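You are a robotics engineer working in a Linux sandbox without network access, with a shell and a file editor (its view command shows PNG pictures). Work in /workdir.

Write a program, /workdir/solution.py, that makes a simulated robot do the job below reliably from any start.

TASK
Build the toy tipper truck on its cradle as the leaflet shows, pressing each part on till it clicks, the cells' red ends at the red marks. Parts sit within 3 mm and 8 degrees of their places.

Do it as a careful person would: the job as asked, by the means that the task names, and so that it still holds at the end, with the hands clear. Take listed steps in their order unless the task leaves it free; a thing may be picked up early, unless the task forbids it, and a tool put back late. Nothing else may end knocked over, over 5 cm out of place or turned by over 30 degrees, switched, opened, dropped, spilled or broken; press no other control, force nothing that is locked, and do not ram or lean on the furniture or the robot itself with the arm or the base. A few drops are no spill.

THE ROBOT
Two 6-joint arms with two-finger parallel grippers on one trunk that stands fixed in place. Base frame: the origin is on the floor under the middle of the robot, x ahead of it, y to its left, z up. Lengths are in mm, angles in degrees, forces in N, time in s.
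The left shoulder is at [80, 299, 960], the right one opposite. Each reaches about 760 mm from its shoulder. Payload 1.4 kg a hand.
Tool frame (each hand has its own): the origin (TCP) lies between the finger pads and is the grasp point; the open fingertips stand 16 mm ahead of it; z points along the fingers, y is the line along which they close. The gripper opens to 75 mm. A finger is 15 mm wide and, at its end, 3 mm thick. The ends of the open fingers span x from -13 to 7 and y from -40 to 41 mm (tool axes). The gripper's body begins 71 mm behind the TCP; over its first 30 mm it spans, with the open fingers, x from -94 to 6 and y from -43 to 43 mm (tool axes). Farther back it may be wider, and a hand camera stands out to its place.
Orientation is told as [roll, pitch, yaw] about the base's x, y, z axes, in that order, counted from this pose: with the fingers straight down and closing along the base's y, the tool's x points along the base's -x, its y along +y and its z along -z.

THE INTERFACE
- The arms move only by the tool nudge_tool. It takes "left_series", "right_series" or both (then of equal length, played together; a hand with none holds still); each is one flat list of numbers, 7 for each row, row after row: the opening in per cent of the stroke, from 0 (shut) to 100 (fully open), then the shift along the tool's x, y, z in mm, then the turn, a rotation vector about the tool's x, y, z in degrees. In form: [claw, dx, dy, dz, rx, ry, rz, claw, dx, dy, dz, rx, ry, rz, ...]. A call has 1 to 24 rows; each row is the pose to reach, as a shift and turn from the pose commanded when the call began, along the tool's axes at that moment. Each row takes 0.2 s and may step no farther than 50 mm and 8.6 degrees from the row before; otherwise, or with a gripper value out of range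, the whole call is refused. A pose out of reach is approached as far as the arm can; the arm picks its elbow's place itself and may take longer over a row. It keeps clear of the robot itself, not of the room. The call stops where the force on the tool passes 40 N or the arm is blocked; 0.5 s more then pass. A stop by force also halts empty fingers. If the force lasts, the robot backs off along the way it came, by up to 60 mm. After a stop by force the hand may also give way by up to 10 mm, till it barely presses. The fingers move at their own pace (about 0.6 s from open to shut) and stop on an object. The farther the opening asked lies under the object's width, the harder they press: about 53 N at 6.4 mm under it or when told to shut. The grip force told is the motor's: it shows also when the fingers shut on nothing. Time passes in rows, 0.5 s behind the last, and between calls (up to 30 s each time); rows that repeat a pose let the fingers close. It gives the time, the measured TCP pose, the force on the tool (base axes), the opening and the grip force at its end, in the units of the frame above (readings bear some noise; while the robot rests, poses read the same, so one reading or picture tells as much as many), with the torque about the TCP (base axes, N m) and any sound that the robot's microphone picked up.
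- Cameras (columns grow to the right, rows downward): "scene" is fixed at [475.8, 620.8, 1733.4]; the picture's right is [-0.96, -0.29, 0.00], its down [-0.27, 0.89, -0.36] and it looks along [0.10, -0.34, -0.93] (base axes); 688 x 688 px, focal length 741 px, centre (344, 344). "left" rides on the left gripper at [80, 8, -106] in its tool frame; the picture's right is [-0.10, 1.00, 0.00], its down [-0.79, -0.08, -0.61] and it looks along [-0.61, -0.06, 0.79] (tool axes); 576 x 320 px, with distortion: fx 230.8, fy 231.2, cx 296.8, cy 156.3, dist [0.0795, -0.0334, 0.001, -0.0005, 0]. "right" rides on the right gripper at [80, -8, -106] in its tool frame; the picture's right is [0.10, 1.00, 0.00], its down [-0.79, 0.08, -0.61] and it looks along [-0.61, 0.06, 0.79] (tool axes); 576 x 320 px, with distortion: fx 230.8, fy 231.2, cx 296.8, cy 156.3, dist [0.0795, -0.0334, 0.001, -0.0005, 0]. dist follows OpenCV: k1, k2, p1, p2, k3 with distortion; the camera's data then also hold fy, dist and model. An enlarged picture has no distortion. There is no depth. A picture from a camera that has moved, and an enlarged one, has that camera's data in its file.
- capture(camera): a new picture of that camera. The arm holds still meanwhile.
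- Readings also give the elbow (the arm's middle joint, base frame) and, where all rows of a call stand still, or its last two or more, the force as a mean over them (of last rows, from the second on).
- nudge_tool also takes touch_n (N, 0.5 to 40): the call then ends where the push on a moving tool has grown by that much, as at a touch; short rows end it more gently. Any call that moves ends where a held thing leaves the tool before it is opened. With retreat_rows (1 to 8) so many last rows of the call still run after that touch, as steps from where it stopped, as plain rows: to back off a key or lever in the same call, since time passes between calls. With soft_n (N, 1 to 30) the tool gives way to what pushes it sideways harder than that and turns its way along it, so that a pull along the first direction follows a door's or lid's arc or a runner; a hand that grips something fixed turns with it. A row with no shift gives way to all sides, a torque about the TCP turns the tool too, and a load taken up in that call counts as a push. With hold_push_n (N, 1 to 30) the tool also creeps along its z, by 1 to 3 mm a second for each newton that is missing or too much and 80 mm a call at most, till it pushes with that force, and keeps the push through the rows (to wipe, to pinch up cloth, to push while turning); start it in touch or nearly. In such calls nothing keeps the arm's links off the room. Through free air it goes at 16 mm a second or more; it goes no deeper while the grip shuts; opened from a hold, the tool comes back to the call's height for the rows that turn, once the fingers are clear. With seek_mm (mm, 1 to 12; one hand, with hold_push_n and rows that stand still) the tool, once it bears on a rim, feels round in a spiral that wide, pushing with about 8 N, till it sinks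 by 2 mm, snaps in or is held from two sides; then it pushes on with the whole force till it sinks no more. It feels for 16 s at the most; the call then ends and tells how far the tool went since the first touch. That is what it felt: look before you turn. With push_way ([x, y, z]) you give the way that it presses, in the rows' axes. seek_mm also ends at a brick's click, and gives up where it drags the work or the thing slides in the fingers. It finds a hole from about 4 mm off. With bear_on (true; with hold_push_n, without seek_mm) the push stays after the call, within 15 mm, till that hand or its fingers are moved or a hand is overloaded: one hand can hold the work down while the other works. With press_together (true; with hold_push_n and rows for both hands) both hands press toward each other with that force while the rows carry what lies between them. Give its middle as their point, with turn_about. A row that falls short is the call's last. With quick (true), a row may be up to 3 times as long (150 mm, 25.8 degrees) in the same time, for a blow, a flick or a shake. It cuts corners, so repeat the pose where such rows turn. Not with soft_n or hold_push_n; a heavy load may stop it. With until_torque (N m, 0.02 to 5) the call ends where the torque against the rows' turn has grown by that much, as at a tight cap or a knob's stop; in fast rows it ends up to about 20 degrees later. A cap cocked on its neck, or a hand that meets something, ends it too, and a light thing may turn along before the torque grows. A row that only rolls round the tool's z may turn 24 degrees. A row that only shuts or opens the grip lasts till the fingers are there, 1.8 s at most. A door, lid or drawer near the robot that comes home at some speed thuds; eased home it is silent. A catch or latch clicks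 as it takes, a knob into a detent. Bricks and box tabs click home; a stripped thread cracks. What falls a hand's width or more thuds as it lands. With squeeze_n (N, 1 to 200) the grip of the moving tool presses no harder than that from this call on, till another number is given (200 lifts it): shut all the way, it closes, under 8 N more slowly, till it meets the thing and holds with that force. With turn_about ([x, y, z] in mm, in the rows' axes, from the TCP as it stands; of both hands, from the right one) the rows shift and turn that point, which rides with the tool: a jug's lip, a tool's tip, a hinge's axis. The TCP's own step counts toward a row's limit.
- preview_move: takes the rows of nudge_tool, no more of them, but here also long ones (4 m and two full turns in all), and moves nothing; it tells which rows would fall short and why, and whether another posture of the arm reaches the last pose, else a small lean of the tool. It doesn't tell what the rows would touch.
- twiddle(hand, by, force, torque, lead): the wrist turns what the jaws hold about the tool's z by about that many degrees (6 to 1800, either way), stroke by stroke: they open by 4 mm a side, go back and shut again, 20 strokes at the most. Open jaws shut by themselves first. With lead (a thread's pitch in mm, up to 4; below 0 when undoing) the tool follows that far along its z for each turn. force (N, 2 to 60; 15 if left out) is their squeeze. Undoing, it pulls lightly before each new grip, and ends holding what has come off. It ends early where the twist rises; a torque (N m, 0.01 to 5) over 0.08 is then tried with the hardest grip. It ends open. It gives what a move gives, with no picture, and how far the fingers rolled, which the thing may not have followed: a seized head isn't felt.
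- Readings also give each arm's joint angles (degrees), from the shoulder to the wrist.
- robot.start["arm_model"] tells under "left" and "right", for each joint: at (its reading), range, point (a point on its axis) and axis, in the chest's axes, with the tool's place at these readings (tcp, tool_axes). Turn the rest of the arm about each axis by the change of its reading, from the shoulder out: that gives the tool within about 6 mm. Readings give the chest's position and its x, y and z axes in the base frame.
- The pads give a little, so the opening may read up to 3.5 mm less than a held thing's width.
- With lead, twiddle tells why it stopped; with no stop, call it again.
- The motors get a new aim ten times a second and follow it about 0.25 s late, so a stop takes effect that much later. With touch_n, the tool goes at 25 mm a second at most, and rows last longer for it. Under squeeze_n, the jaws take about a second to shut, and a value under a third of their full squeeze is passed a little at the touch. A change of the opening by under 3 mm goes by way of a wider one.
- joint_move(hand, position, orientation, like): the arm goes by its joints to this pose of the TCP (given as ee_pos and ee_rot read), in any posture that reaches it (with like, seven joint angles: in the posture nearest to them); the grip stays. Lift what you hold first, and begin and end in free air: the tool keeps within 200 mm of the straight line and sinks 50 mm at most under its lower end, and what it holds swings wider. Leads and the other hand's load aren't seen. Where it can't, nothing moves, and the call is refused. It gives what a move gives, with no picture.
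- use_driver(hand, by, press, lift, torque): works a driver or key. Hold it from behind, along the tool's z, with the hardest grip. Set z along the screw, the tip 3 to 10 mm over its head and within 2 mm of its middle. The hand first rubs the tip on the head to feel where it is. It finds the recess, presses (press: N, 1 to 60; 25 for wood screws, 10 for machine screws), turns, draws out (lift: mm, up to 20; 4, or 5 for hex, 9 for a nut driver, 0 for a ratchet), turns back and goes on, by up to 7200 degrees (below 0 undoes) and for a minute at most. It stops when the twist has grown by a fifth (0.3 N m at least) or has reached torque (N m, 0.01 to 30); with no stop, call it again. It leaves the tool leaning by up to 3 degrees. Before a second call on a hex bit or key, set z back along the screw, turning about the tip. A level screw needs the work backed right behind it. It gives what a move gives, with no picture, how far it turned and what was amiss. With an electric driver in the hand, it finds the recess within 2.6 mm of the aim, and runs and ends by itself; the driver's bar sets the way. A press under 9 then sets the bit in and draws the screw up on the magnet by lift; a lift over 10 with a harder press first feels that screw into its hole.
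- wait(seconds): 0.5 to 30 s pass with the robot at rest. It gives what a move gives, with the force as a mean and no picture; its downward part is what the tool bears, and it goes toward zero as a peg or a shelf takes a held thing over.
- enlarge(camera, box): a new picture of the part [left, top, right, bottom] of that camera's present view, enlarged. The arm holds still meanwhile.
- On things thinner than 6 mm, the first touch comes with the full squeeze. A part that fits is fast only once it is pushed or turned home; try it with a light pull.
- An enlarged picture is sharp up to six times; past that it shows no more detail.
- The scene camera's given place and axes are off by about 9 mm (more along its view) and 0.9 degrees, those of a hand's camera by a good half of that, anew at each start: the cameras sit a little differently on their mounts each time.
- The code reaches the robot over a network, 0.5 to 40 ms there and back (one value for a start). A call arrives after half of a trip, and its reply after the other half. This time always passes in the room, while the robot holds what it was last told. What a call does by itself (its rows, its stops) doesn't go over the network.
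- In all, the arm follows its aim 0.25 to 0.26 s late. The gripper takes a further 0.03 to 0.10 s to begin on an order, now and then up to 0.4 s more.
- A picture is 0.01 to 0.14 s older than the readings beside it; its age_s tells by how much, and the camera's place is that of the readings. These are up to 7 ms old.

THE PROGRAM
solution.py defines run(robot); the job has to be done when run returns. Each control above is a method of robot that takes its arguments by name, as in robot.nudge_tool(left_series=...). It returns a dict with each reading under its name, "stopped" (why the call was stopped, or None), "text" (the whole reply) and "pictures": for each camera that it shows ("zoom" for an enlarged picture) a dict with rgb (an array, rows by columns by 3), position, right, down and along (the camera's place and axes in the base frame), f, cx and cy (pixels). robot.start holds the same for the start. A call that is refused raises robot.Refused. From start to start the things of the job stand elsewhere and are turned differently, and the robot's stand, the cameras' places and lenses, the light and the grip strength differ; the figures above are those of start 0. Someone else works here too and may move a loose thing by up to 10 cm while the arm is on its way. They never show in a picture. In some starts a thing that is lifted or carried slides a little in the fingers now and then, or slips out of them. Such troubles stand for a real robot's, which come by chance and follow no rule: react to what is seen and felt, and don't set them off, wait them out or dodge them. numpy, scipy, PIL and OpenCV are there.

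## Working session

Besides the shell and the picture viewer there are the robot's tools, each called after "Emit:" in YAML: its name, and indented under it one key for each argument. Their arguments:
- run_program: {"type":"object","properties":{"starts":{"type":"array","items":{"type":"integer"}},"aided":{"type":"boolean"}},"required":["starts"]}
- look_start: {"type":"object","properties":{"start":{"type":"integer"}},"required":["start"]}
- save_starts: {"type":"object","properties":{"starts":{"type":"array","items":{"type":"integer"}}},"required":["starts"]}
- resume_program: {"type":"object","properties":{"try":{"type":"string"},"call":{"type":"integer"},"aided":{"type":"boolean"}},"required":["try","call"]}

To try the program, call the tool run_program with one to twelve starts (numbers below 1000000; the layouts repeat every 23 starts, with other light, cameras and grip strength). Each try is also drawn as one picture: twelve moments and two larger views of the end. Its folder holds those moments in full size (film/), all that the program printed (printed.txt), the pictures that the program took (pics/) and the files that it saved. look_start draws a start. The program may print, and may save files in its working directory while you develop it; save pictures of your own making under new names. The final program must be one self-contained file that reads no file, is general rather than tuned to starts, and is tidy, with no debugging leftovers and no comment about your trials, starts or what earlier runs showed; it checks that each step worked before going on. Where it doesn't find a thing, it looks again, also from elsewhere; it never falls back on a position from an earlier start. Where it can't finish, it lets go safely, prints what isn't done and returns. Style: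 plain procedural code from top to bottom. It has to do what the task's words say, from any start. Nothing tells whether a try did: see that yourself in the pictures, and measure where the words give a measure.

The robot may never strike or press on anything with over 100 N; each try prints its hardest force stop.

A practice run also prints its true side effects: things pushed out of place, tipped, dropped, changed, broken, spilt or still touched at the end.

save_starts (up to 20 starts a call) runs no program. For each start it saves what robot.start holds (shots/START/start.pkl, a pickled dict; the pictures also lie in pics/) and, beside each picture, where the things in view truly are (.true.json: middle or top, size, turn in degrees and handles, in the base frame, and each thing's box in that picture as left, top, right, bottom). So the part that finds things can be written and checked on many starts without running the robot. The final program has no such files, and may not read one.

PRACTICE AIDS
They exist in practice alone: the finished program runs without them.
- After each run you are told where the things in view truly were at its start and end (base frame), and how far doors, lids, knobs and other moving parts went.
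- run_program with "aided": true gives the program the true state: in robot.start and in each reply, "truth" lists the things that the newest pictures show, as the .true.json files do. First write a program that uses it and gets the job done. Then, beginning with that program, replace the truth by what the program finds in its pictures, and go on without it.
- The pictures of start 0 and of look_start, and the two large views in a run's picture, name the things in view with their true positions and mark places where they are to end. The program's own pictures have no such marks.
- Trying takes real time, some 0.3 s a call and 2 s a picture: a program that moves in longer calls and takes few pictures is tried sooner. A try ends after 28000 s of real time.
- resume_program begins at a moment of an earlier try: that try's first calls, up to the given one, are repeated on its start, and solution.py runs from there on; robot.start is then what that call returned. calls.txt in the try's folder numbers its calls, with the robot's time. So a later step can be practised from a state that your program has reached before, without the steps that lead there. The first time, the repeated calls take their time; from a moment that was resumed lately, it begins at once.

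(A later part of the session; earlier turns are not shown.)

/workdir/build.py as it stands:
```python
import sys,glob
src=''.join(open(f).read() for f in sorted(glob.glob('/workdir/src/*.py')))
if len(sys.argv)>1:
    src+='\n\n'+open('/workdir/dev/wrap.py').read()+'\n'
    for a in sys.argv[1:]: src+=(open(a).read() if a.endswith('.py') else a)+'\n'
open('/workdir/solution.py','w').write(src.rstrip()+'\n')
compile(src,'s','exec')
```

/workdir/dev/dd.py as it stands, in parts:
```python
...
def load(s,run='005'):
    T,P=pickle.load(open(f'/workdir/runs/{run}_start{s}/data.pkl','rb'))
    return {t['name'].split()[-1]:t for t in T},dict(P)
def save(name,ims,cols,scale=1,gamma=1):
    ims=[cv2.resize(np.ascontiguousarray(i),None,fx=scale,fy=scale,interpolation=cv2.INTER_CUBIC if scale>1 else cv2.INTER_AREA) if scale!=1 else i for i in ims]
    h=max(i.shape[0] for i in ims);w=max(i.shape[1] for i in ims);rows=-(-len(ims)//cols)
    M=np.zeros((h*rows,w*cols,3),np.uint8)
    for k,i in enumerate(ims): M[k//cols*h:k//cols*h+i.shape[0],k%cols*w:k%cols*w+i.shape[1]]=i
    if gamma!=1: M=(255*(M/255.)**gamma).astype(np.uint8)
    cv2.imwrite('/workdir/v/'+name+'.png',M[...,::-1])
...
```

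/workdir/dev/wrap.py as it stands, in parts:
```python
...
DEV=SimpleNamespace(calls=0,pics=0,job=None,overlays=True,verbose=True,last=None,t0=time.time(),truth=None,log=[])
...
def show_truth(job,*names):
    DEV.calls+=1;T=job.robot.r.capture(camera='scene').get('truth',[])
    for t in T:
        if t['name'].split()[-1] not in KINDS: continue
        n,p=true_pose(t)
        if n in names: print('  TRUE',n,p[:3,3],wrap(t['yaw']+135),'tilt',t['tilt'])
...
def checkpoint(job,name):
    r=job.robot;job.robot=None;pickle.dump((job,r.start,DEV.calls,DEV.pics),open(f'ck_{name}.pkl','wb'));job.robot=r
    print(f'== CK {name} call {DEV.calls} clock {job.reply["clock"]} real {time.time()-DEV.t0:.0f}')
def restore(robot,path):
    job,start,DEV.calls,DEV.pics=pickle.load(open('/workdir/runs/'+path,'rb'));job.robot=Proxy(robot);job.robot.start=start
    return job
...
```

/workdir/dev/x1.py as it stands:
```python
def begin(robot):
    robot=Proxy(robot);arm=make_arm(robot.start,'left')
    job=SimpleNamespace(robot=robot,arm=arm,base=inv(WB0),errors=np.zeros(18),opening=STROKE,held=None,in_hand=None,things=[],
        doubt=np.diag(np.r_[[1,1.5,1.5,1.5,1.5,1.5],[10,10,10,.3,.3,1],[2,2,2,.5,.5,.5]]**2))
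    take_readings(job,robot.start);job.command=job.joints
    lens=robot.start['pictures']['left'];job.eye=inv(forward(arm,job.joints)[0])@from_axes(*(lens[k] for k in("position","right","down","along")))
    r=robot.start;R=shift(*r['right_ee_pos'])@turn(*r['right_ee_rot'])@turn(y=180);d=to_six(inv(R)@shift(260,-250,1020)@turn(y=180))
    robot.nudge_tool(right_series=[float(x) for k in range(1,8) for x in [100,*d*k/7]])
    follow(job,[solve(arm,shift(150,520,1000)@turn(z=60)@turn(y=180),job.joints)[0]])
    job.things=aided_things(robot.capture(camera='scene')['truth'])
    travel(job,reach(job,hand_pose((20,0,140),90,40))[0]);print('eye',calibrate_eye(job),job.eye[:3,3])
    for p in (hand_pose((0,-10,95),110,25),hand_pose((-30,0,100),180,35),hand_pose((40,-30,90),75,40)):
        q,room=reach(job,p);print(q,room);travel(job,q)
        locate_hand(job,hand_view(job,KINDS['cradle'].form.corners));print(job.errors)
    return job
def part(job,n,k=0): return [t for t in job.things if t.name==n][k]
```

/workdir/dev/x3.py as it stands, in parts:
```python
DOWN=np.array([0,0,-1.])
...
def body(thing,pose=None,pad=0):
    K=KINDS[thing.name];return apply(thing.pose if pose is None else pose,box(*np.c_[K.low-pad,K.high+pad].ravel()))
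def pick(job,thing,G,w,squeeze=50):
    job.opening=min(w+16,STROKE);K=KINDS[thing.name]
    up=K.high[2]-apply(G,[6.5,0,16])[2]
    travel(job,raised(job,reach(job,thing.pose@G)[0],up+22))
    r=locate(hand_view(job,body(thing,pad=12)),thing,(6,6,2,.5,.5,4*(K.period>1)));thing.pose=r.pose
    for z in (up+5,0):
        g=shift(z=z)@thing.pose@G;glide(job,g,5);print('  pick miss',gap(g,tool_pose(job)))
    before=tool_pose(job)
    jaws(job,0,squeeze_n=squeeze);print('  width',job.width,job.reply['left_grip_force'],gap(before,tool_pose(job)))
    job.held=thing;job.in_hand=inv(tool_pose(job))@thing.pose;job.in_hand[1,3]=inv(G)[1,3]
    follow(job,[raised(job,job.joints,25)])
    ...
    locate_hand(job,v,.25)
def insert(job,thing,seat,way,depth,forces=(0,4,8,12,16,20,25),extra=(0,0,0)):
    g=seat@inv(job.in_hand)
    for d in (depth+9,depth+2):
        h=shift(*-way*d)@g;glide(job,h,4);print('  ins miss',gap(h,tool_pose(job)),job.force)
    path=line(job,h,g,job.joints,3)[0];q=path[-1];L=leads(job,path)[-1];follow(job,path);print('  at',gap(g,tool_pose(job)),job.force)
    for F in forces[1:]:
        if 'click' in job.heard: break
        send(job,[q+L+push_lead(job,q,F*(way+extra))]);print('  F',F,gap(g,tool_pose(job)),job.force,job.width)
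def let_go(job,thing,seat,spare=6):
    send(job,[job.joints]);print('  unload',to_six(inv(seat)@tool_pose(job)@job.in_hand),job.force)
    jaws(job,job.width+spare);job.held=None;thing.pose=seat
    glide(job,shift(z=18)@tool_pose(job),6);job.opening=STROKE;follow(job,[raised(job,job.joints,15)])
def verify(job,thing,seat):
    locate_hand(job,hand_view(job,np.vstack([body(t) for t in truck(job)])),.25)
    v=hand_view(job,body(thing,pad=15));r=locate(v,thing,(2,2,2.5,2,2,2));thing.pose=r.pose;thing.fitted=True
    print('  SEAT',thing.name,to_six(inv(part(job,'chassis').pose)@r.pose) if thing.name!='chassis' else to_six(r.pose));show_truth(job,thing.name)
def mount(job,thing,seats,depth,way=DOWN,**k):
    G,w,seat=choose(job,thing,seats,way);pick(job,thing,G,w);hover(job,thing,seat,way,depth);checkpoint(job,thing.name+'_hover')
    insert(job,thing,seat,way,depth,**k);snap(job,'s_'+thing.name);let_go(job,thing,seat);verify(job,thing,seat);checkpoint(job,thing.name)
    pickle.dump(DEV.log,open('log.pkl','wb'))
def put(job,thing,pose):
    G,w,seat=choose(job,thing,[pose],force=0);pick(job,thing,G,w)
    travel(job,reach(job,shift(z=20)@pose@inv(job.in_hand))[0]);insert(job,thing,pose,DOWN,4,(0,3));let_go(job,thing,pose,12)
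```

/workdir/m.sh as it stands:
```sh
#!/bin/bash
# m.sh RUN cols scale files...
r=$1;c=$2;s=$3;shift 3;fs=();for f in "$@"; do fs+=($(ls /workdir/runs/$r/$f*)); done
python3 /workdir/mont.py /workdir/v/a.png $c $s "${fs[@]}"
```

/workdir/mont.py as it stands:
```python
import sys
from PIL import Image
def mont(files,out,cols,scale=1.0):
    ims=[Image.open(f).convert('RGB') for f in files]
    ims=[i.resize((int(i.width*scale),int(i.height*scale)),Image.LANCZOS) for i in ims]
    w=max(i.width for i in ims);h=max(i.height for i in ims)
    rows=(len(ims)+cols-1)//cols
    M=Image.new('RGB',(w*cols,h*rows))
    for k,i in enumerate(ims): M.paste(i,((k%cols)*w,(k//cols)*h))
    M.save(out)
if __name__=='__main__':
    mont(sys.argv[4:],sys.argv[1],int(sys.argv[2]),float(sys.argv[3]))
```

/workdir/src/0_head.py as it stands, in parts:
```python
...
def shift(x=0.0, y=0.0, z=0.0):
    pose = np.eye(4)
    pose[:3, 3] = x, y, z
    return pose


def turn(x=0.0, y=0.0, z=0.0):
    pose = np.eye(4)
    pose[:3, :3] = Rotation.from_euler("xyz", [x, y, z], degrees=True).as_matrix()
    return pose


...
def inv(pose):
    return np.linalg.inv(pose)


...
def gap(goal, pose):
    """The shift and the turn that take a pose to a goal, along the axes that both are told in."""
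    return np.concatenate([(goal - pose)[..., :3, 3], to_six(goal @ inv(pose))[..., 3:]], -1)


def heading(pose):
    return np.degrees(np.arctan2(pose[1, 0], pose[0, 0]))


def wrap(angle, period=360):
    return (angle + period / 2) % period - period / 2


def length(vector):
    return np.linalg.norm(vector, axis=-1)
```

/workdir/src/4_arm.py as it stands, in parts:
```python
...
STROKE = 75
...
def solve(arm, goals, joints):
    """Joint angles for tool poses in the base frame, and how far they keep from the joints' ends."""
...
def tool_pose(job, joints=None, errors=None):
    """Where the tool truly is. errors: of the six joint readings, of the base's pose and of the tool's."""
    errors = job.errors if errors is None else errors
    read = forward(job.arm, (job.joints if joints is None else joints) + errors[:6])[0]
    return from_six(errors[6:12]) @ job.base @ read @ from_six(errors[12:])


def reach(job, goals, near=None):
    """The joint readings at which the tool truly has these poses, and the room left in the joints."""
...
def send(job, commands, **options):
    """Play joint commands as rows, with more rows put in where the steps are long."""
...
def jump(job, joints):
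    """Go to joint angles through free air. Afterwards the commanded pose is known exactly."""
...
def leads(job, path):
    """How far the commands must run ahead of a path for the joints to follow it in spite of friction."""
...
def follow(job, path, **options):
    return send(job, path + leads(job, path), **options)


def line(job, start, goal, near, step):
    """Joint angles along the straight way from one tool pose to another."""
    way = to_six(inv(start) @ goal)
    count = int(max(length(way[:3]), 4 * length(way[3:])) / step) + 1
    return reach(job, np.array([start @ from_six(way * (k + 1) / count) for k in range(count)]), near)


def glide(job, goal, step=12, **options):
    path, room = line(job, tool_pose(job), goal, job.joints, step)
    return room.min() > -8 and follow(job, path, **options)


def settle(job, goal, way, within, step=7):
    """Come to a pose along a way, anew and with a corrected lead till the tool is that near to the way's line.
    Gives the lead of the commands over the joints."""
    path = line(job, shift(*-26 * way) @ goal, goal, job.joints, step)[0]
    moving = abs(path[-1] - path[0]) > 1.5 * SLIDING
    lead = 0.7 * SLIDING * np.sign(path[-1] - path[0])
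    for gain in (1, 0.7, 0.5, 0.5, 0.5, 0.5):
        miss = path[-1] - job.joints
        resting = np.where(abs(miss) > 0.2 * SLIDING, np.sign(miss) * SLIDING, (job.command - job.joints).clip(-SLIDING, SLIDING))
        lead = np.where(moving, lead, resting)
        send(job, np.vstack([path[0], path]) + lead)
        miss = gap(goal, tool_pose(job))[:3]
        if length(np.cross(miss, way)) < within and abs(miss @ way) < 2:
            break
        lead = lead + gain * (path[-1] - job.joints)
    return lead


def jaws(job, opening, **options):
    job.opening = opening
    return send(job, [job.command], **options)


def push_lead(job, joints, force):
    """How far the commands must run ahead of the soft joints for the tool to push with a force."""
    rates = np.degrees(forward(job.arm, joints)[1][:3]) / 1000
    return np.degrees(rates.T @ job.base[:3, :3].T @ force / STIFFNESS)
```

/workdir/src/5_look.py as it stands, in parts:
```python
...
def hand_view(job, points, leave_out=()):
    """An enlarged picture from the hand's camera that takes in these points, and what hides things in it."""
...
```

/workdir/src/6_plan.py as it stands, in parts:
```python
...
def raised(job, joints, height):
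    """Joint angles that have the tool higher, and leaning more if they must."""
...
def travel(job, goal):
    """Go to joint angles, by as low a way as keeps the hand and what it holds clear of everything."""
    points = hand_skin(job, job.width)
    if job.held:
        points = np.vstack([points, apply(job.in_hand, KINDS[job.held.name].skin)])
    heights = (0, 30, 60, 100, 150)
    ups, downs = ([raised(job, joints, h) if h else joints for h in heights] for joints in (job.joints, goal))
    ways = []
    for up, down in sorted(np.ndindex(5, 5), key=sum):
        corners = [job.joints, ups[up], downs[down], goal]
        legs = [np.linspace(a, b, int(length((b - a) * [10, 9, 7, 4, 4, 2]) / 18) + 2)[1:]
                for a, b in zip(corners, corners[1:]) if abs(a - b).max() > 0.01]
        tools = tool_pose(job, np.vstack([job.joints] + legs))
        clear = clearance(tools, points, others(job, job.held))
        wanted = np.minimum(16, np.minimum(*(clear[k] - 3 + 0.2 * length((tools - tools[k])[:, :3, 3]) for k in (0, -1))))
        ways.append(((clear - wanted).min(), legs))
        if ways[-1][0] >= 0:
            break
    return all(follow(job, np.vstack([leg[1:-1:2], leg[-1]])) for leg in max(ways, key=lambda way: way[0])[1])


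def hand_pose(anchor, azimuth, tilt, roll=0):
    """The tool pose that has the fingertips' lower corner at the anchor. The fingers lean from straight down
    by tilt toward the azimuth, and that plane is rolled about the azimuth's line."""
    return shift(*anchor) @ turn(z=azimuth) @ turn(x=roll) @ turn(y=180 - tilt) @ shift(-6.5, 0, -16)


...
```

```bash
cd /workdir; python3 - <<'E'
s=open('src/4_arm.py').read()
s=s.replace('''def settle(job, goal, way, within, step=7):
    """Come to a pose along a way, anew and with a corrected lead till the tool is that near to the way's line.
''','''def settle(job, goal, way, across, along):
    """Come to a pose along a way, anew and with a corrected lead till it is met that well across and along it.
''').replace("goal, job.joints, step)[0]\n    moving","goal, job.joints, 7)[0]\n    moving")
s=s.replace('''    for gain in (1, 0.7, 0.5, 0.5, 0.5, 0.5):''','''    for gain in (0.7, 0.5, 0.4, 0.3, 0.3, 0.3, 0.3, 0.3):''').replace("if length(np.cross(miss, way)) < within and abs(miss @ way) < 2:","if length(np.cross(miss, way)) < across and abs(miss @ way) < along:")
s=s.replace("        lead = lead + gain * (path[-1] - job.joints)\n","        lead = lead + gain * (path[-1] - job.joints)\n        across, along = across * 1.1, along * 1.1\n")
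open('src/4_arm.py','w').write(s)
s=open('src/6_plan.py').read()
s=s.replace('''    return all(follow(job, np.vstack([leg[1:-1:2], leg[-1]])) for leg in max(ways, key=lambda way: way[0])[1])
''','''    arrived = all(follow(job, np.vstack([leg[1:-1:2], leg[-1]])) for leg in max(ways, key=lambda way: way[0])[1])
    if arrived:
        jump(job, job.joints)
    return arrived
''')
open('src/6_plan.py','w').write(s)
s=open('dev/x3.py').read()
s=s.replace('''    for z in (up+5,0):
        g=shift(z=z)@thing.pose@G;glide(job,g,5);print('  pick miss',gap(g,tool_pose(job)))
''','''    glide(job,shift(z=up+8)@thing.pose@G);n=DEV.calls;g=thing.pose@G;settle(job,g,DOWN,1.5,1.5);print('  pick miss',DEV.calls-n,gap(g,tool_pose(job)),job.joints)
''')
s=s.replace('''    for d in (depth+9,depth+2):
        h=shift(*-way*d)@g;glide(job,h,4);print('  ins miss',gap(h,tool_pose(job)),job.force)
    path=line(job,h,g,job.joints,3)[0];q=path[-1];L=leads(job,path)[-1];follow(job,path);print('  at',gap(g,tool_pose(job)),job.force)
''','''    h=shift(*-way*(depth+3))@g;n=DEV.calls;L=settle(job,h,way,.8,4);print('  ins miss',DEV.calls-n,gap(h,tool_pose(job)),job.joints)
    path=line(job,h,g,job.joints,4)[0];q=path[-1];send(job,path+L);print('  at',gap(g,tool_pose(job)),job.force)
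''').replace("'click' in","'snap' in").replace("(0,4,8,12,16,20,25)","(0,3,6,10,14,19)").replace("glide(job,shift(z=18)@tool_pose(job),6);job.opening=STROKE;follow(job,[raised(job,job.joints,15)])","follow(job,[raised(job,job.joints,h) for h in (8,16,24,32)]);jaws(job,STROKE)")
open('dev/x3.py','w').write(s)
s=open('dev/x1.py').read()
s=s.replace("follow(job,[solve(arm,shift(150,520,1000)@turn(z=60)@turn(y=180),job.joints)[0]])","jump(job,solve(arm,shift(150,520,1000)@turn(z=60)@turn(y=180),job.joints)[0])").replace("print(q,room);","").replace(";print(job.errors)","")
open('dev/x1.py','w').write(s)
E
cat > dev/r.py <<'E'
def run(robot):
    job=begin(robot);checkpoint(job,'cal');DEV.verbose=False
    c=part(job,'chassis');mount(job,c,[shift(z=40.2)],6,forces=(0,5))
    mount(job,part(job,'axle'),[c.pose@shift(60,0,3)@turn(z=a) for a in (0,180)],10)
    g=part(job,'gearbox');put(job,g,shift(-20,-120,0)@turn(z=10));checkpoint(job,'staged')
    mount(job,g,[c.pose@shift(-62,0,3)],10)
    mount(job,part(job,'cell'),[c.pose@shift(10.5,-10.6,16)],10)
E
python3 build.py dev/x1.py dev/x3.py dev/r.py
```

```text
(no output)
```

Emit:
run_program:
  starts: [1]
  aided: true

```text
start 1: the program ran to its end; ended at 249 s after 184 calls; force stops 0; side effects: none; picture: runs/016_start1/film.png
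truly, at the start (base frame, mm): truck chassis middle [530.0, 240.0, 765.0], turned -133.0 degrees; drive gearbox middle [504.0, 343.0, 759.0], turned -53.0 degrees; front axle middle [421.0, 239.0, 755.0], turned -37.0 degrees; truck wheel middle [439.0, 73.0, 776.0], turned -135.0 degrees; truck wheel middle [382.0, 17.0, 776.0], turned -135.0 degrees; truck wheel middle [482.0, 30.0, 776.0], turned -135.0 degrees; truck wheel middle [425.0, -26.0, 776.0], turned -135.0 degrees; pen cell middle [361.0, 164.0, 761.0], turned -135.0 degrees; pen cell middle [393.0, 142.0, 761.0], turned -135.0 degrees; battery cover middle [556.0, 410.0, 758.0], turned -126.0 degrees; truck cab middle [684.0, 372.0, 776.0], turned -135.0 degrees; roof beacon middle [760.0, 420.0, 756.0], turned -170.0 degrees; tipper bed middle [755.0, 322.0, 769.0], turned -133.0 degrees
truly, at the end (base frame, mm): truck chassis middle [599.0, 174.0, 805.0], turned -135.0 degrees; drive gearbox middle [507.0, 348.0, 759.0], turned -38.0 degrees; front axle middle [558.0, 134.0, 799.0], turned 44.0 degrees; truck wheel middle [439.0, 73.0, 776.0], turned -135.0 degrees; truck wheel middle [382.0, 17.0, 776.0], turned -135.0 degrees; truck wheel middle [482.0, 30.0, 776.0], turned -135.0 degrees; truck wheel middle [425.0, -26.0, 776.0], turned -135.0 degrees; pen cell middle [586.0, 176.0, 810.0], turned -131.0 degrees; pen cell middle [393.0, 142.0, 761.0], turned -135.0 degrees; battery cover middle [556.0, 410.0, 758.0], turned -126.0 degrees; truck cab middle [684.0, 372.0, 776.0], turned -135.0 degrees; roof beacon middle [760.0, 420.0, 756.0], turned -170.0 degrees; tipper bed middle [755.0, 322.0, 769.0], turned -133.0 degrees; truck leaflet middle [718.0, 49.0, 881.0], turned -134.0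 degrees; toy motor middle [788.0, -66.0, 758.0], turned -151.0 degrees; toy motor middle [750.0, -110.0, 758.0], turned 32.0 degrees
0 clock 121.9 real 229
choose gearbox 1.6 pick 2.5 seat 8.0 N [-1.   0.  12.5] z [  -0.    0. -100.]
  pick miss 2 [-0.2 -1.6 -0.4 -0.3 -0.2  0.3] [-12.9  42.6  93.7  41.3  90.3 114.3]
  width 25.1 45.2 [-1.4  0.9  2.8  0.   0.2  0.1]
  [100] stopped in row 8 (left hand): the held thing left the tool; the commanded pose is now the measured one
  ins miss 3 [-0.3  0.7 -0.1  0.1 -0.1  0.2] [-1.1 60.6 57.8 59.6 90.9 54. ]
  at [-0.8  0.4  0.4  0.2  0.   0.3] [-1.  -0.1  1.1]
  F 3 [-3.7  4.7 12.   1.4  0.6  0.3] [-2.1  1.1 -0.6] 0.8
  unload [  2.4  -7.1 -12.1  -1.4  -0.4  -0.2] [-2.   1.7 -0.8]
== CK staged call 109 clock 150.6 real 268
choose gearbox 4.1 pick 8.0 seat 4.3 N [-1.   0.  12.5] z [-57.   0. -82.]
  pick miss 8 [ 3.9 -5.  -4.9 -1.  -0.6 -0.2] [ 10.3  43.5  93.   22.  121.3  58.9]
  width 0.0 43.7 [-1.4  0.8  3.4  0.2  0.3  0. ]
== CK gearbox_hover call 129 clock 177.7 real 313
  ins miss 8 [ 1.4  0.4 -4.6 -0.2 -0.2  0.2] [ 13.7  64.1  40.5  49.5 120.6  54.9]
  at [ 2.  -0.1 -6.2 -0.4 -0.3  0.2] [-0.8  1.6 -0.1]
  F 3 [-5.   5.8  6.6  1.2  1.6  0.6] [ 0.3 -0.8  0.1] 0.0
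  F 6 [-11.1  12.6  17.2   2.9   3.3   0.8] [-0.9  1.6  1.6] 0.0
  F 10 [-12.   12.6  19.2   3.    3.5   0.9] [1.  1.6 7.9] 0.0
  F 14 [-12.9  12.6  20.5   2.9   3.8   1.1] [-0.4  3.  10.6] 0.0
  F 19 [-13.9  13.7  22.9   3.4   4.3   1. ] [-1.   2.4 15.3] 0.0
  unload [ 13.9 -15.  -17.8  -3.   -3.7  -0.7] [ 0.9 -2.9 -0.3]
  SEAT gearbox [-61.1   3.1   2.3  -0.9   1.   -1.3]
  TRUE gearbox [ -54.  -199.1   -0.5] 97.0 tilt 0
== CK gearbox call 151 clock 204.2 real 358
choose cell 1.7 pick 8.0 seat 1.2 N [ 5.  -0.  -3.5] z [-34.   0. -94.]
  pick miss 2 [-0.1  0.4  0.2  0.2  0.   0.3] [ 28.5  25.  124.4  22.1 110.   73. ]
  width 12.9 51.2 [-0.4  0.  -0.1  0.1 -0.  -0. ]
== CK cell_hover call 166 clock 228.1 real 400
  ins miss 4 [ 0.3  0.8 -1.1 -0.1 -0.1 -0.1] [ 15.5  63.4  39.3  64.6 107.3  60.1]
  at [ 1.9 -1.4 -5.4 -0.5 -0.4 -0.2] [-0.7  1.7  2.3]
  F 3 [ 2.1 -1.2 -5.  -0.6 -0.5 -0.2] [-1.7  2.8  4.1] 12.9
  F 6 [ 1.2 -1.1 -3.7 -0.6 -0.3 -0.3] [ 1.6 -1.6  3.7] 12.9
  F 10 [ 0.6 -0.7 -2.4 -0.5  0.  -0.4] [ 0.4 -2.1  6. ] 12.9
  F 14 [ 1.2 -0.4  0.7 -0.7  0.2 -0.5] [-2.5  3.2 12.6] 12.9
  F 19 [-0.8  0.4  4.9 -0.5  0.7 -0.6] [-1.4  0.6 15. ] 12.9
  unload [-1.2  0.6 -0.4  0.9 -0.4  0.9] [ 1.8 -2.8  0.2]
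  SEAT cell [ 11.9 -10.9  14.5  -0.    0.3   4.4]
  TRUE cell [ 10.5 -10.7  62. ] 4.0 tilt 30
  TRUE cell [ 171.  -123.2   13. ] 0.0 tilt 2
== CK cell call 184 clock 246.7 real 447
```

```bash
cd /workdir; head -48 runs/016_start1/printed.txt
```

```text
  o001 calibrate_eye share 0.56 n 1683 d [ 4.3  0.9 -0.8 -0.4  0.2  0.4] 2.9s
eye True [  75.7    7.5 -105. ]
  o002 locate_hand share 0.50 n 803 d [2.5 2.3 3.9 1.9 1.4 0.9] 1.4s
  o003 locate_hand share 0.50 n 356 d [-0.3  1.9  1.8  0.4  0.2 -0. ] 1.0s
  o004 locate_hand share 0.45 n 628 d [-0.2 -1.3 -1.2 -0.4 -0.6  0.1] 1.0s
== CK cal call 22 clock 34.4 real 55
choose chassis 4.1 pick 6.0 seat 7.1 N [50. -0.  6.] z [-34.   0. -94.]
  pick miss 7 [-1.   1.7  1.7  0.5 -0.1  0.3] [ 14.7  44.5  91.3  32.2 108.6  60.3]
  width 53.3 44.5 [ 0.3  0.4  0.7  0.1  0.  -0. ]
== CK chassis_hover call 42 clock 63.9 real 107
  ins miss 1 [-0.6  0.4  0.2 -0.1  0.3 -0.1] [ 20.   62.3  45.4  61.6 109.7  64.7]
  at [-1.  -0.7 -2.3 -0.4  0.2 -0. ] [-1.4  2.3 -0.6]
  F 5 [-2.3 -0.2  1.  -0.2  0.3  0. ] [-0.8  2.5  5.2] 53.3
  unload [ 2.4 -0.1 -0.9  0.2 -0.3 -0. ] [ 1.1 -2.3 -0.8]
  SEAT chassis [ 2.1  0.5 39.9  0.6 -1.2 -0.1]
  TRUE chassis [-0.3 -1.6 40. ] 0.0 tilt 0
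== CK chassis call 53 clock 74.0 real 132
choose axle 1.8 pick 7.0 seat 1.4 N [-7.  0.  7.] z [ 42.   0. -91.]
  pick miss 1 [-0.5 -1.1 -0.6  0.   0.2 -0.2] [  7.3  25.3 127.2   3.5  78.4 -26.4]
  width 28.6 45.4 [-0.4 -1.1 -0.2 -0.4  0.   0.2]
== CK axle_hover call 68 clock 96.9 real 173
  ins miss 8 [-1.6  0.1  1.1  0.3  0.2  0.3] [ 23.1  54.9  57.8  54.5 113.1  66.9]
  at [-0.3 -1.2 -2.8 -0.1 -0.2  0.2] [-0.4  0.1  1.2]
  F 3 [ 0.5  0.3  2.1  0.2 -0.   0.2] [-0.6  0.8  4.3] 28.6
  F 6 [-0.7  0.5  2.9  0.3 -0.   0.3] [ 0.1 -1.1  5.3] 28.6
  F 10 [-0.2  0.9  4.1  0.4  0.1  0.3] [-0.8  1.  10. ] 28.6
  F 14 [-1.9  1.2  5.5  0.6  0.2  0.4] [-0.8  0.9 13.6] 28.6
  F 19 [-2.9  1.7  6.9  0.9  0.3  0.6] [ 0.3  0.7 19.9] 28.6
  unload [ 1.3  0.7 -0.7  0.4 -0.7 -0.2] [-0.6 -1.1  2.6]
  SEAT axle [  58.8    1.3    3.2    2.3   -0.4 -179.5]
  TRUE axle [58.5  0.6 44. ] -179.0 tilt 0
== CK axle call 90 clock 121.9 real 229
choose gearbox 1.6 pick 2.5 seat 8.0 N [-1.   0.  12.5] z [  -0.    0. -100.]
  pick miss 2 [-0.2 -1.6 -0.4 -0.3 -0.2  0.3] [-12.9  42.6  93.7  41.3  90.3 114.3]
  width 25.1 45.2 [-1.4  0.9  2.8  0.   0.2  0.1]
  [100] stopped in row 8 (left hand): the held thing left the tool; the commanded pose is now the measured one
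  ins miss 3 [-0.3  0.7 -0.1  0.1 -0.1  0.2] [-1.1 60.6 57.8 59.6 90.9 54. ]
  at [-0.8  0.4  0.4  0.2  0.   0.3] [-1.  -0.1  1.1]
  F 3 [-3.7  4.7 12.   1.4  0.6  0.3] [-2.1  1.1 -0.6] 0.8
  unload [  2.4  -7.1 -12.1  -1.4  -0.4  -0.2] [-2.   1.7 -0.8]
== CK staged call 109 clock 150.6 real 268
choose gearbox 4.1 pick 8.0 seat 4.3 N [-1.   0.  12.5] z [-57.   0. -82.]
  pick miss 8 [ 3.9 -5.  -4.9 -1.  -0.6 -0.2] [ 10.3  43.5  93.   22.  121.3  58.9]
  width 0.0 43.7 [-1.4  0.8  3.4  0.2  0.3  0. ]
== CK gearbox_hover call 129 clock 177.7 real 313
  ins miss 8 [ 1.4  0.4 -4.6 -0.2 -0.2  0.2] [ 13.7  64.1  40.5  49.5 120.6  54.9]
  at [ 2.  -0.1 -6.2 -0.4 -0.3  0.2] [-0.8  1.6 -0.1]
  F 3 [-5.   5.8  6.6  1.2  1.6  0.6] [ 0.3 -0.8  0.1] 0.0
```

```bash
cd /workdir; ls runs/016_start1/*.jpg | tr '\n' ' ' | sed 's#runs/016_start1/##g'; ls runs/016_start1/pics | tail -8 | tr '\n' ' '; ./m.sh 016_start1 2 0.8 s_axle s_cell; cp v/a.png v/b.png; ./m.sh 016_start1 2 1 o016 o027 o028 o030
```

```text
o001.jpg o002.jpg o003.jpg o004.jpg o005.jpg o006.jpg o007.jpg o008.jpg o009.jpg o010.jpg o011.jpg o012.jpg o013.jpg o014.jpg o015.jpg o016.jpg o017.jpg o018.jpg o019.jpg o020.jpg o021.jpg o022.jpg o023.jpg o024.jpg o025.jpg o026.jpg o027.jpg o028.jpg o029.jpg s_axle.jpg s_cell.jpg s_chassis.jpg s_gearbox.jpg 206_zoom.json 206_zoom.png 212_zoom.json 212_zoom.png 213_zoom.json 213_zoom.png 214_scene.json 214_scene.png ls: cannot access '/workdir/runs/016_start1/o030*': No such file or directory
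```

View /workdir/v/b.png

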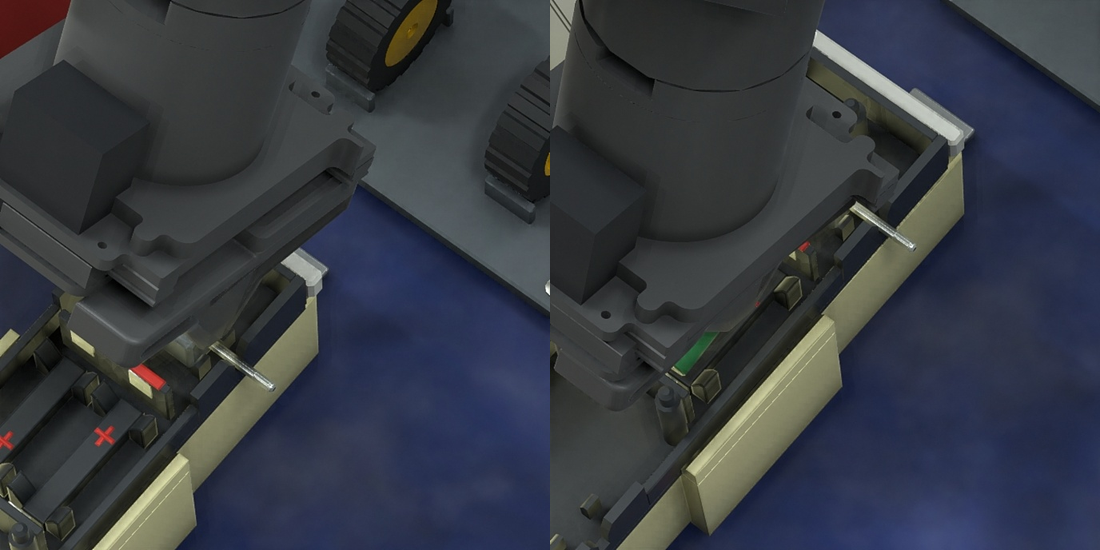

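View /workdir/v/a.png

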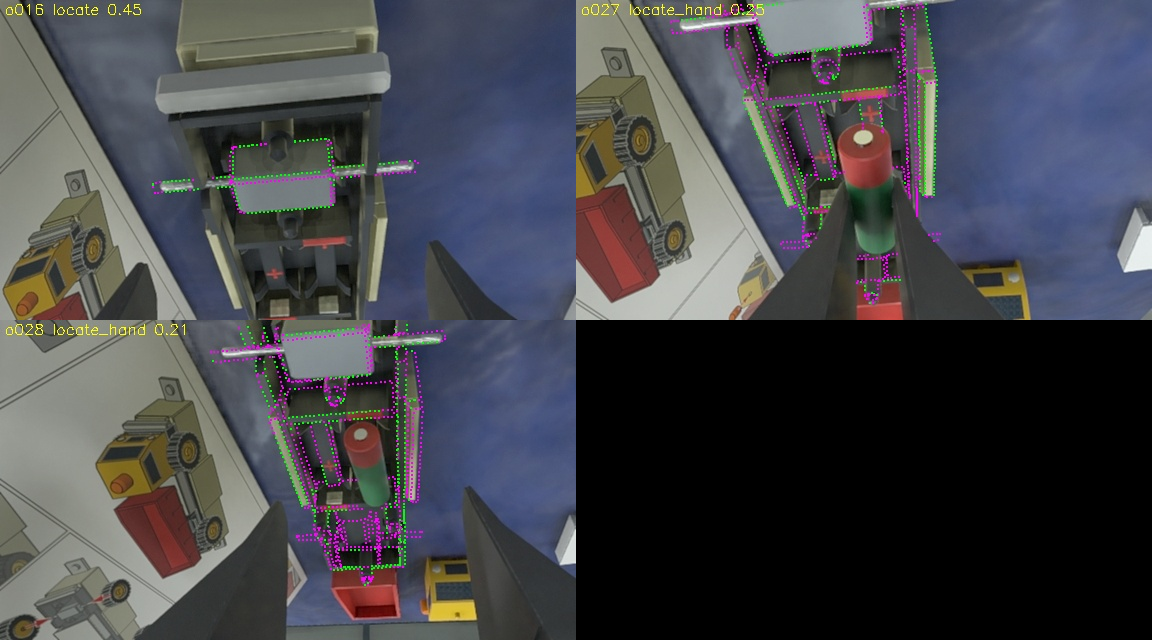

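```bash
cd /workdir; python3 - <<'E'
import sys;sys.path.insert(0,'dev')
from dd import *
T,P=load(0);T2,P2=load(10)
save('a',[P['chassisF']['rgb'][60:620],P['chassisR']['rgb'][60:620],P2['chassisF']['rgb'][60:620],P2['chassisR']['rgb'][60:620]],2,1,.5)
E
```

```text
(no output)
```

View /workdir/v/a.png

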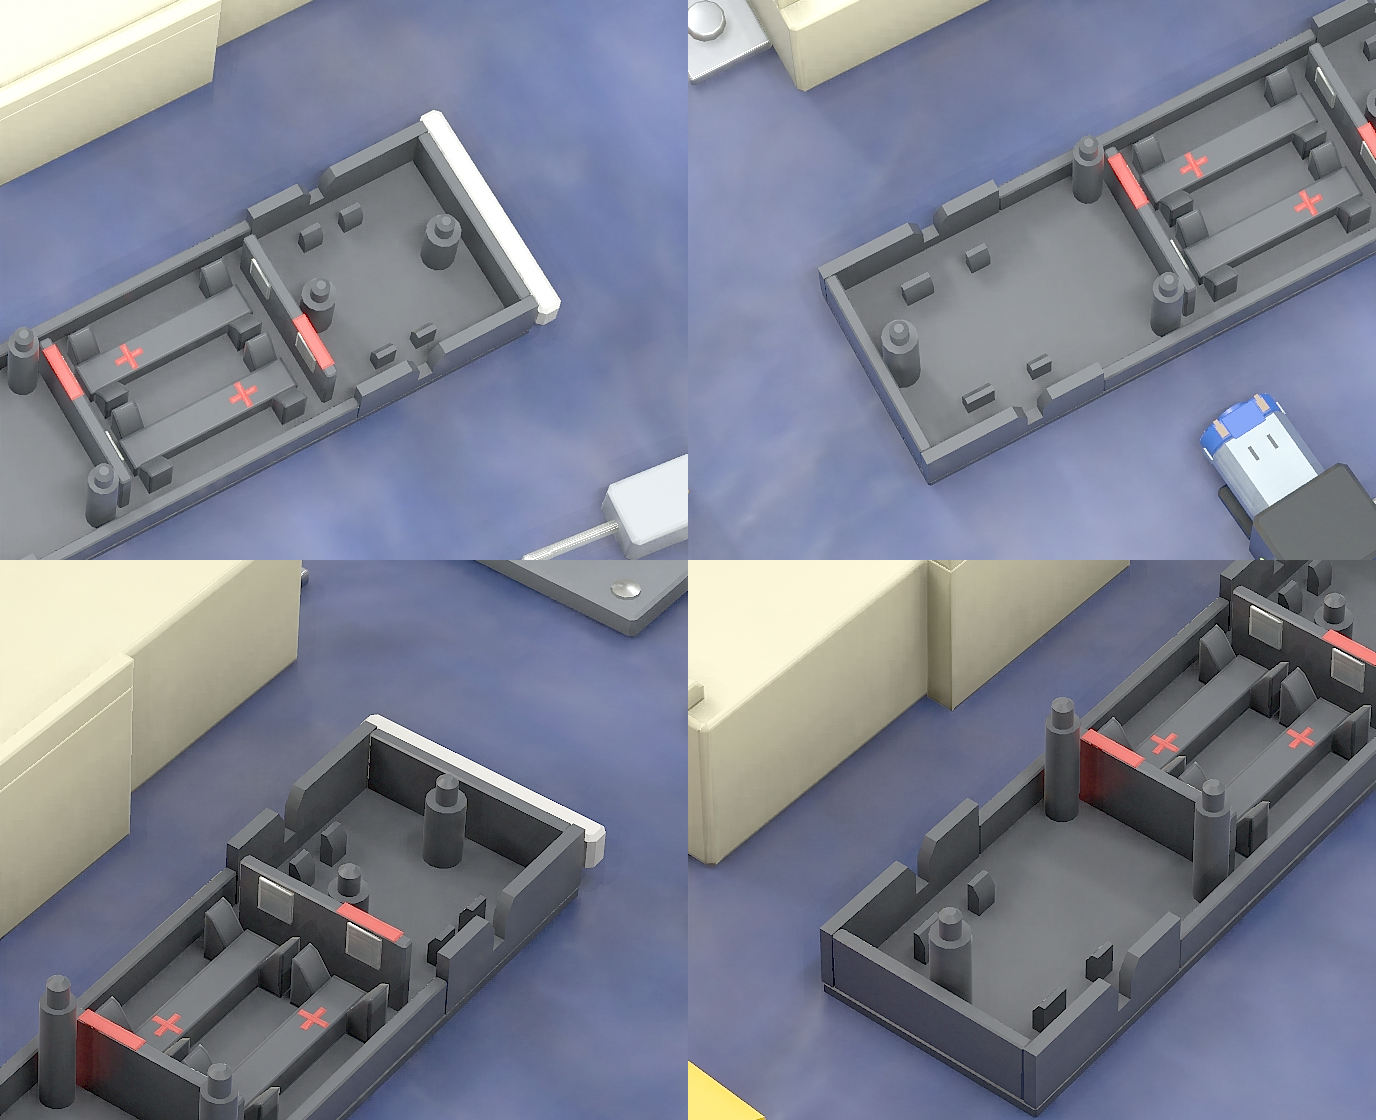

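```bash
cd /workdir; cat >> dev/x3.py <<'E'
def poke(job,thing,point,az=180,tilt=25,forces=(3,6,10,14,19)):
    job.opening=0;g=thing.pose@hand_pose(point,az,tilt) if abs(wrap(heading(thing.pose)))<90 else thing.pose@turn(z=180)@hand_pose(point,az,tilt)
    travel(job,reach(job,shift(z=20)@g)[0]);h=shift(z=5)@g;L=settle(job,h,DOWN,1.5,4)
    path=line(job,h,g,job.joints,4)[0];q=path[-1];send(job,path+L);print('  poke at',gap(g,tool_pose(job)),job.force)
    for F in forces:
        if 'snap' in job.heard: break
        send(job,[q+L+push_lead(job,q,F*DOWN)]);print('  F',F,gap(g,tool_pose(job)),job.force)
    send(job,[job.joints]);follow(job,[raised(job,job.joints,30)])
E
cat > dev/r.py <<'E'
def run(robot):
    job=restore(robot,'016_start1/ck_cell_hover.pkl');DEV.verbose=False
    c=part(job,'chassis');thing=job.held;seat=c.pose@shift(10.5,-10.6,17);g=seat@inv(job.in_hand)
    h=shift(z=9)@g;L=settle(job,h,DOWN,.8,4);print(gap(g,tool_pose(job)))
    way=inv(tool_pose(job))[:3,:3]@DOWN
    t=job.reply['clock'];send(job,[job.command]*2,hold_push_n=10,seek_mm=4,push_way=way.tolist());print(job.reply['text'][-700:] and '',job.reply['clock']-t,gap(g,tool_pose(job)),job.force)
    hand_view(job,body(thing,pad=12))
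    jump(job,job.joints);let_go(job,thing,seat,4);verify(job,thing,seat)
    poke(job,part(job,'axle'),(0,0,14));show_truth(job,'axle','chassis')
    poke(job,thing,(0,0,7));show_truth(job,'cell','chassis');checkpoint(job,'a')
E
sed -i 's/\[:260\]/[:400]/' dev/wrap.py; python3 build.py dev/x1.py dev/x3.py dev/r.py
```

```text
(no output)
```

Emit:
resume_program:
  try: "016_start1"
  call: 166
  aided: true

```text
start 1: the program ran to its end; ended at 283 s after 34 calls; force stops 0; side effects: none; picture: runs/017_start1/film.png
truly, at the start (base frame, mm): truck chassis middle [530.0, 240.0, 765.0], turned -133.0 degrees; drive gearbox middle [504.0, 343.0, 759.0], turned -53.0 degrees; front axle middle [421.0, 239.0, 755.0], turned -37.0 degrees; truck wheel middle [439.0, 73.0, 776.0], turned -135.0 degrees; truck wheel middle [382.0, 17.0, 776.0], turned -135.0 degrees; truck wheel middle [482.0, 30.0, 776.0], turned -135.0 degrees; truck wheel middle [425.0, -26.0, 776.0], turned -135.0 degrees; pen cell middle [361.0, 164.0, 761.0], turned -135.0 degrees; pen cell middle [393.0, 142.0, 761.0], turned -135.0 degrees; battery cover middle [556.0, 410.0, 758.0], turned -126.0 degrees; truck cab middle [684.0, 372.0, 776.0], turned -135.0 degrees; roof beacon middle [760.0, 420.0, 756.0], turned -170.0 degrees; tipper bed middle [755.0, 322.0, 769.0], turned -133.0 degrees
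truly, at the end (base frame, mm): truck chassis middle [599.0, 175.0, 805.0], turned -134.0 degrees; drive gearbox middle [474.0, 233.0, 759.0], turned -170.0 degrees; front axle middle [559.0, 134.0, 798.0], turned 46.0 degrees; truck wheel middle [439.0, 73.0, 776.0], turned -135.0 degrees; truck wheel middle [382.0, 17.0, 776.0], turned -135.0 degrees; truck wheel middle [482.0, 30.0, 776.0], turned -135.0 degrees; truck wheel middle [425.0, -26.0, 776.0], turned -135.0 degrees; pen cell middle [587.0, 171.0, 810.0], turned -124.0 degrees; pen cell middle [393.0, 142.0, 761.0], turned -135.0 degrees; battery cover middle [556.0, 410.0, 758.0], turned -126.0 degrees; truck cab middle [684.0, 372.0, 776.0], turned -135.0 degrees; roof beacon middle [760.0, 420.0, 756.0], turned -170.0 degrees; tipper bed middle [755.0, 322.0, 769.0], turned -133.0 degrees; truck leaflet middle [718.0, 49.0, 881.0], turned -134.0 degrees; toy motor middle [788.0, -66.0, 758.0], turned -151.0 degrees; toy motor middle [771.0, -107.0, 790.0], turned -166.0 degrees
[  0.4  -0.1 -11.9  -0.4   0.1   0.1]
  [171] the left tool went since the first touch: [-1.1, -0.5, 0.6]
 18.400000000000006 [-3.8 -0.9 -0.6 -8.5 -4.7 -0.8] [-0.7  0.7  7.1]
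  unload [1.  3.4 3.8 8.8 5.  0.8] [-0.1 -0.4  0.7]
  SEAT cell [10.8 -9.1 15.7 -0.  -0.5  0.5]
  TRUE cell [12.6 -7.2 62. ] 12.0 tilt 62
  TRUE cell [ 171.  -123.2   13. ] 0.0 tilt 2
  poke at [-1.1  1.5  3.4  0.5  0.4  0.2] [0.3 0.1 0.7]
  [185] heard: snap
  F 3 [-1.   2.4  6.4  0.8  0.6  0.3] [-0.8  1.3  5.7]
  TRUE chassis [-1.  -0.9 40. ] 1.0 tilt 0
  TRUE axle [59.3 -0.1 43. ] -179.0 tilt 0
  poke at [ 0.  -0.7 -2.  -0.1 -0.2 -0.2] [-1.6  2.3  0.4]
  F 3 [-0.5  0.1 -1.1 -0.2 -0.2 -0. ] [-1.2  2.2  3.6]
  F 6 [-1.1  0.8  0.3 -0.1  0.  -0.1] [ 0.6 -0.   3.9]
  F 10 [-1.   1.   1.4  0.   0.2 -0.1] [-1.6  2.4  8.9]
  F 14 [-2.5  1.   2.8  0.2  0.4  0. ] [-0.1 -0.6 12.9]
  F 19 [-3.6  2.8  4.6  0.5  0.7 -0. ] [-0.4 -1.1 15.5]
  TRUE chassis [-1.  -0.9 40. ] 1.0 tilt 0
  TRUE cell [13.3 -6.5 62. ] 11.0 tilt 65
  TRUE cell [ 171.  -123.2   13. ] 0.0 tilt 2
== CK a call 200 clock 283.1 real 428
```

```bash
cd /workdir; ls runs/017_start1/pics | grep png | tr '\n' ' '; python3 - <<'E'
import sys,glob;sys.path.insert(0,'dev')
from dd import *
z=sorted(glob.glob('runs/017_start1/pics/*zoom.png'));y=sorted(glob.glob('runs/016_start1/pics/*zoom.png'))
save('a',[cv2.imread(f)[:,100:476,::-1] for f in (z[-3],z[-1],y[-1],y[-4])],2,1.8,.6)
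E
```

```text
197_zoom.png 204_zoom.png 210_zoom.png 211_zoom.png 212_scene.png 220_scene.png 232_scene.png 
```

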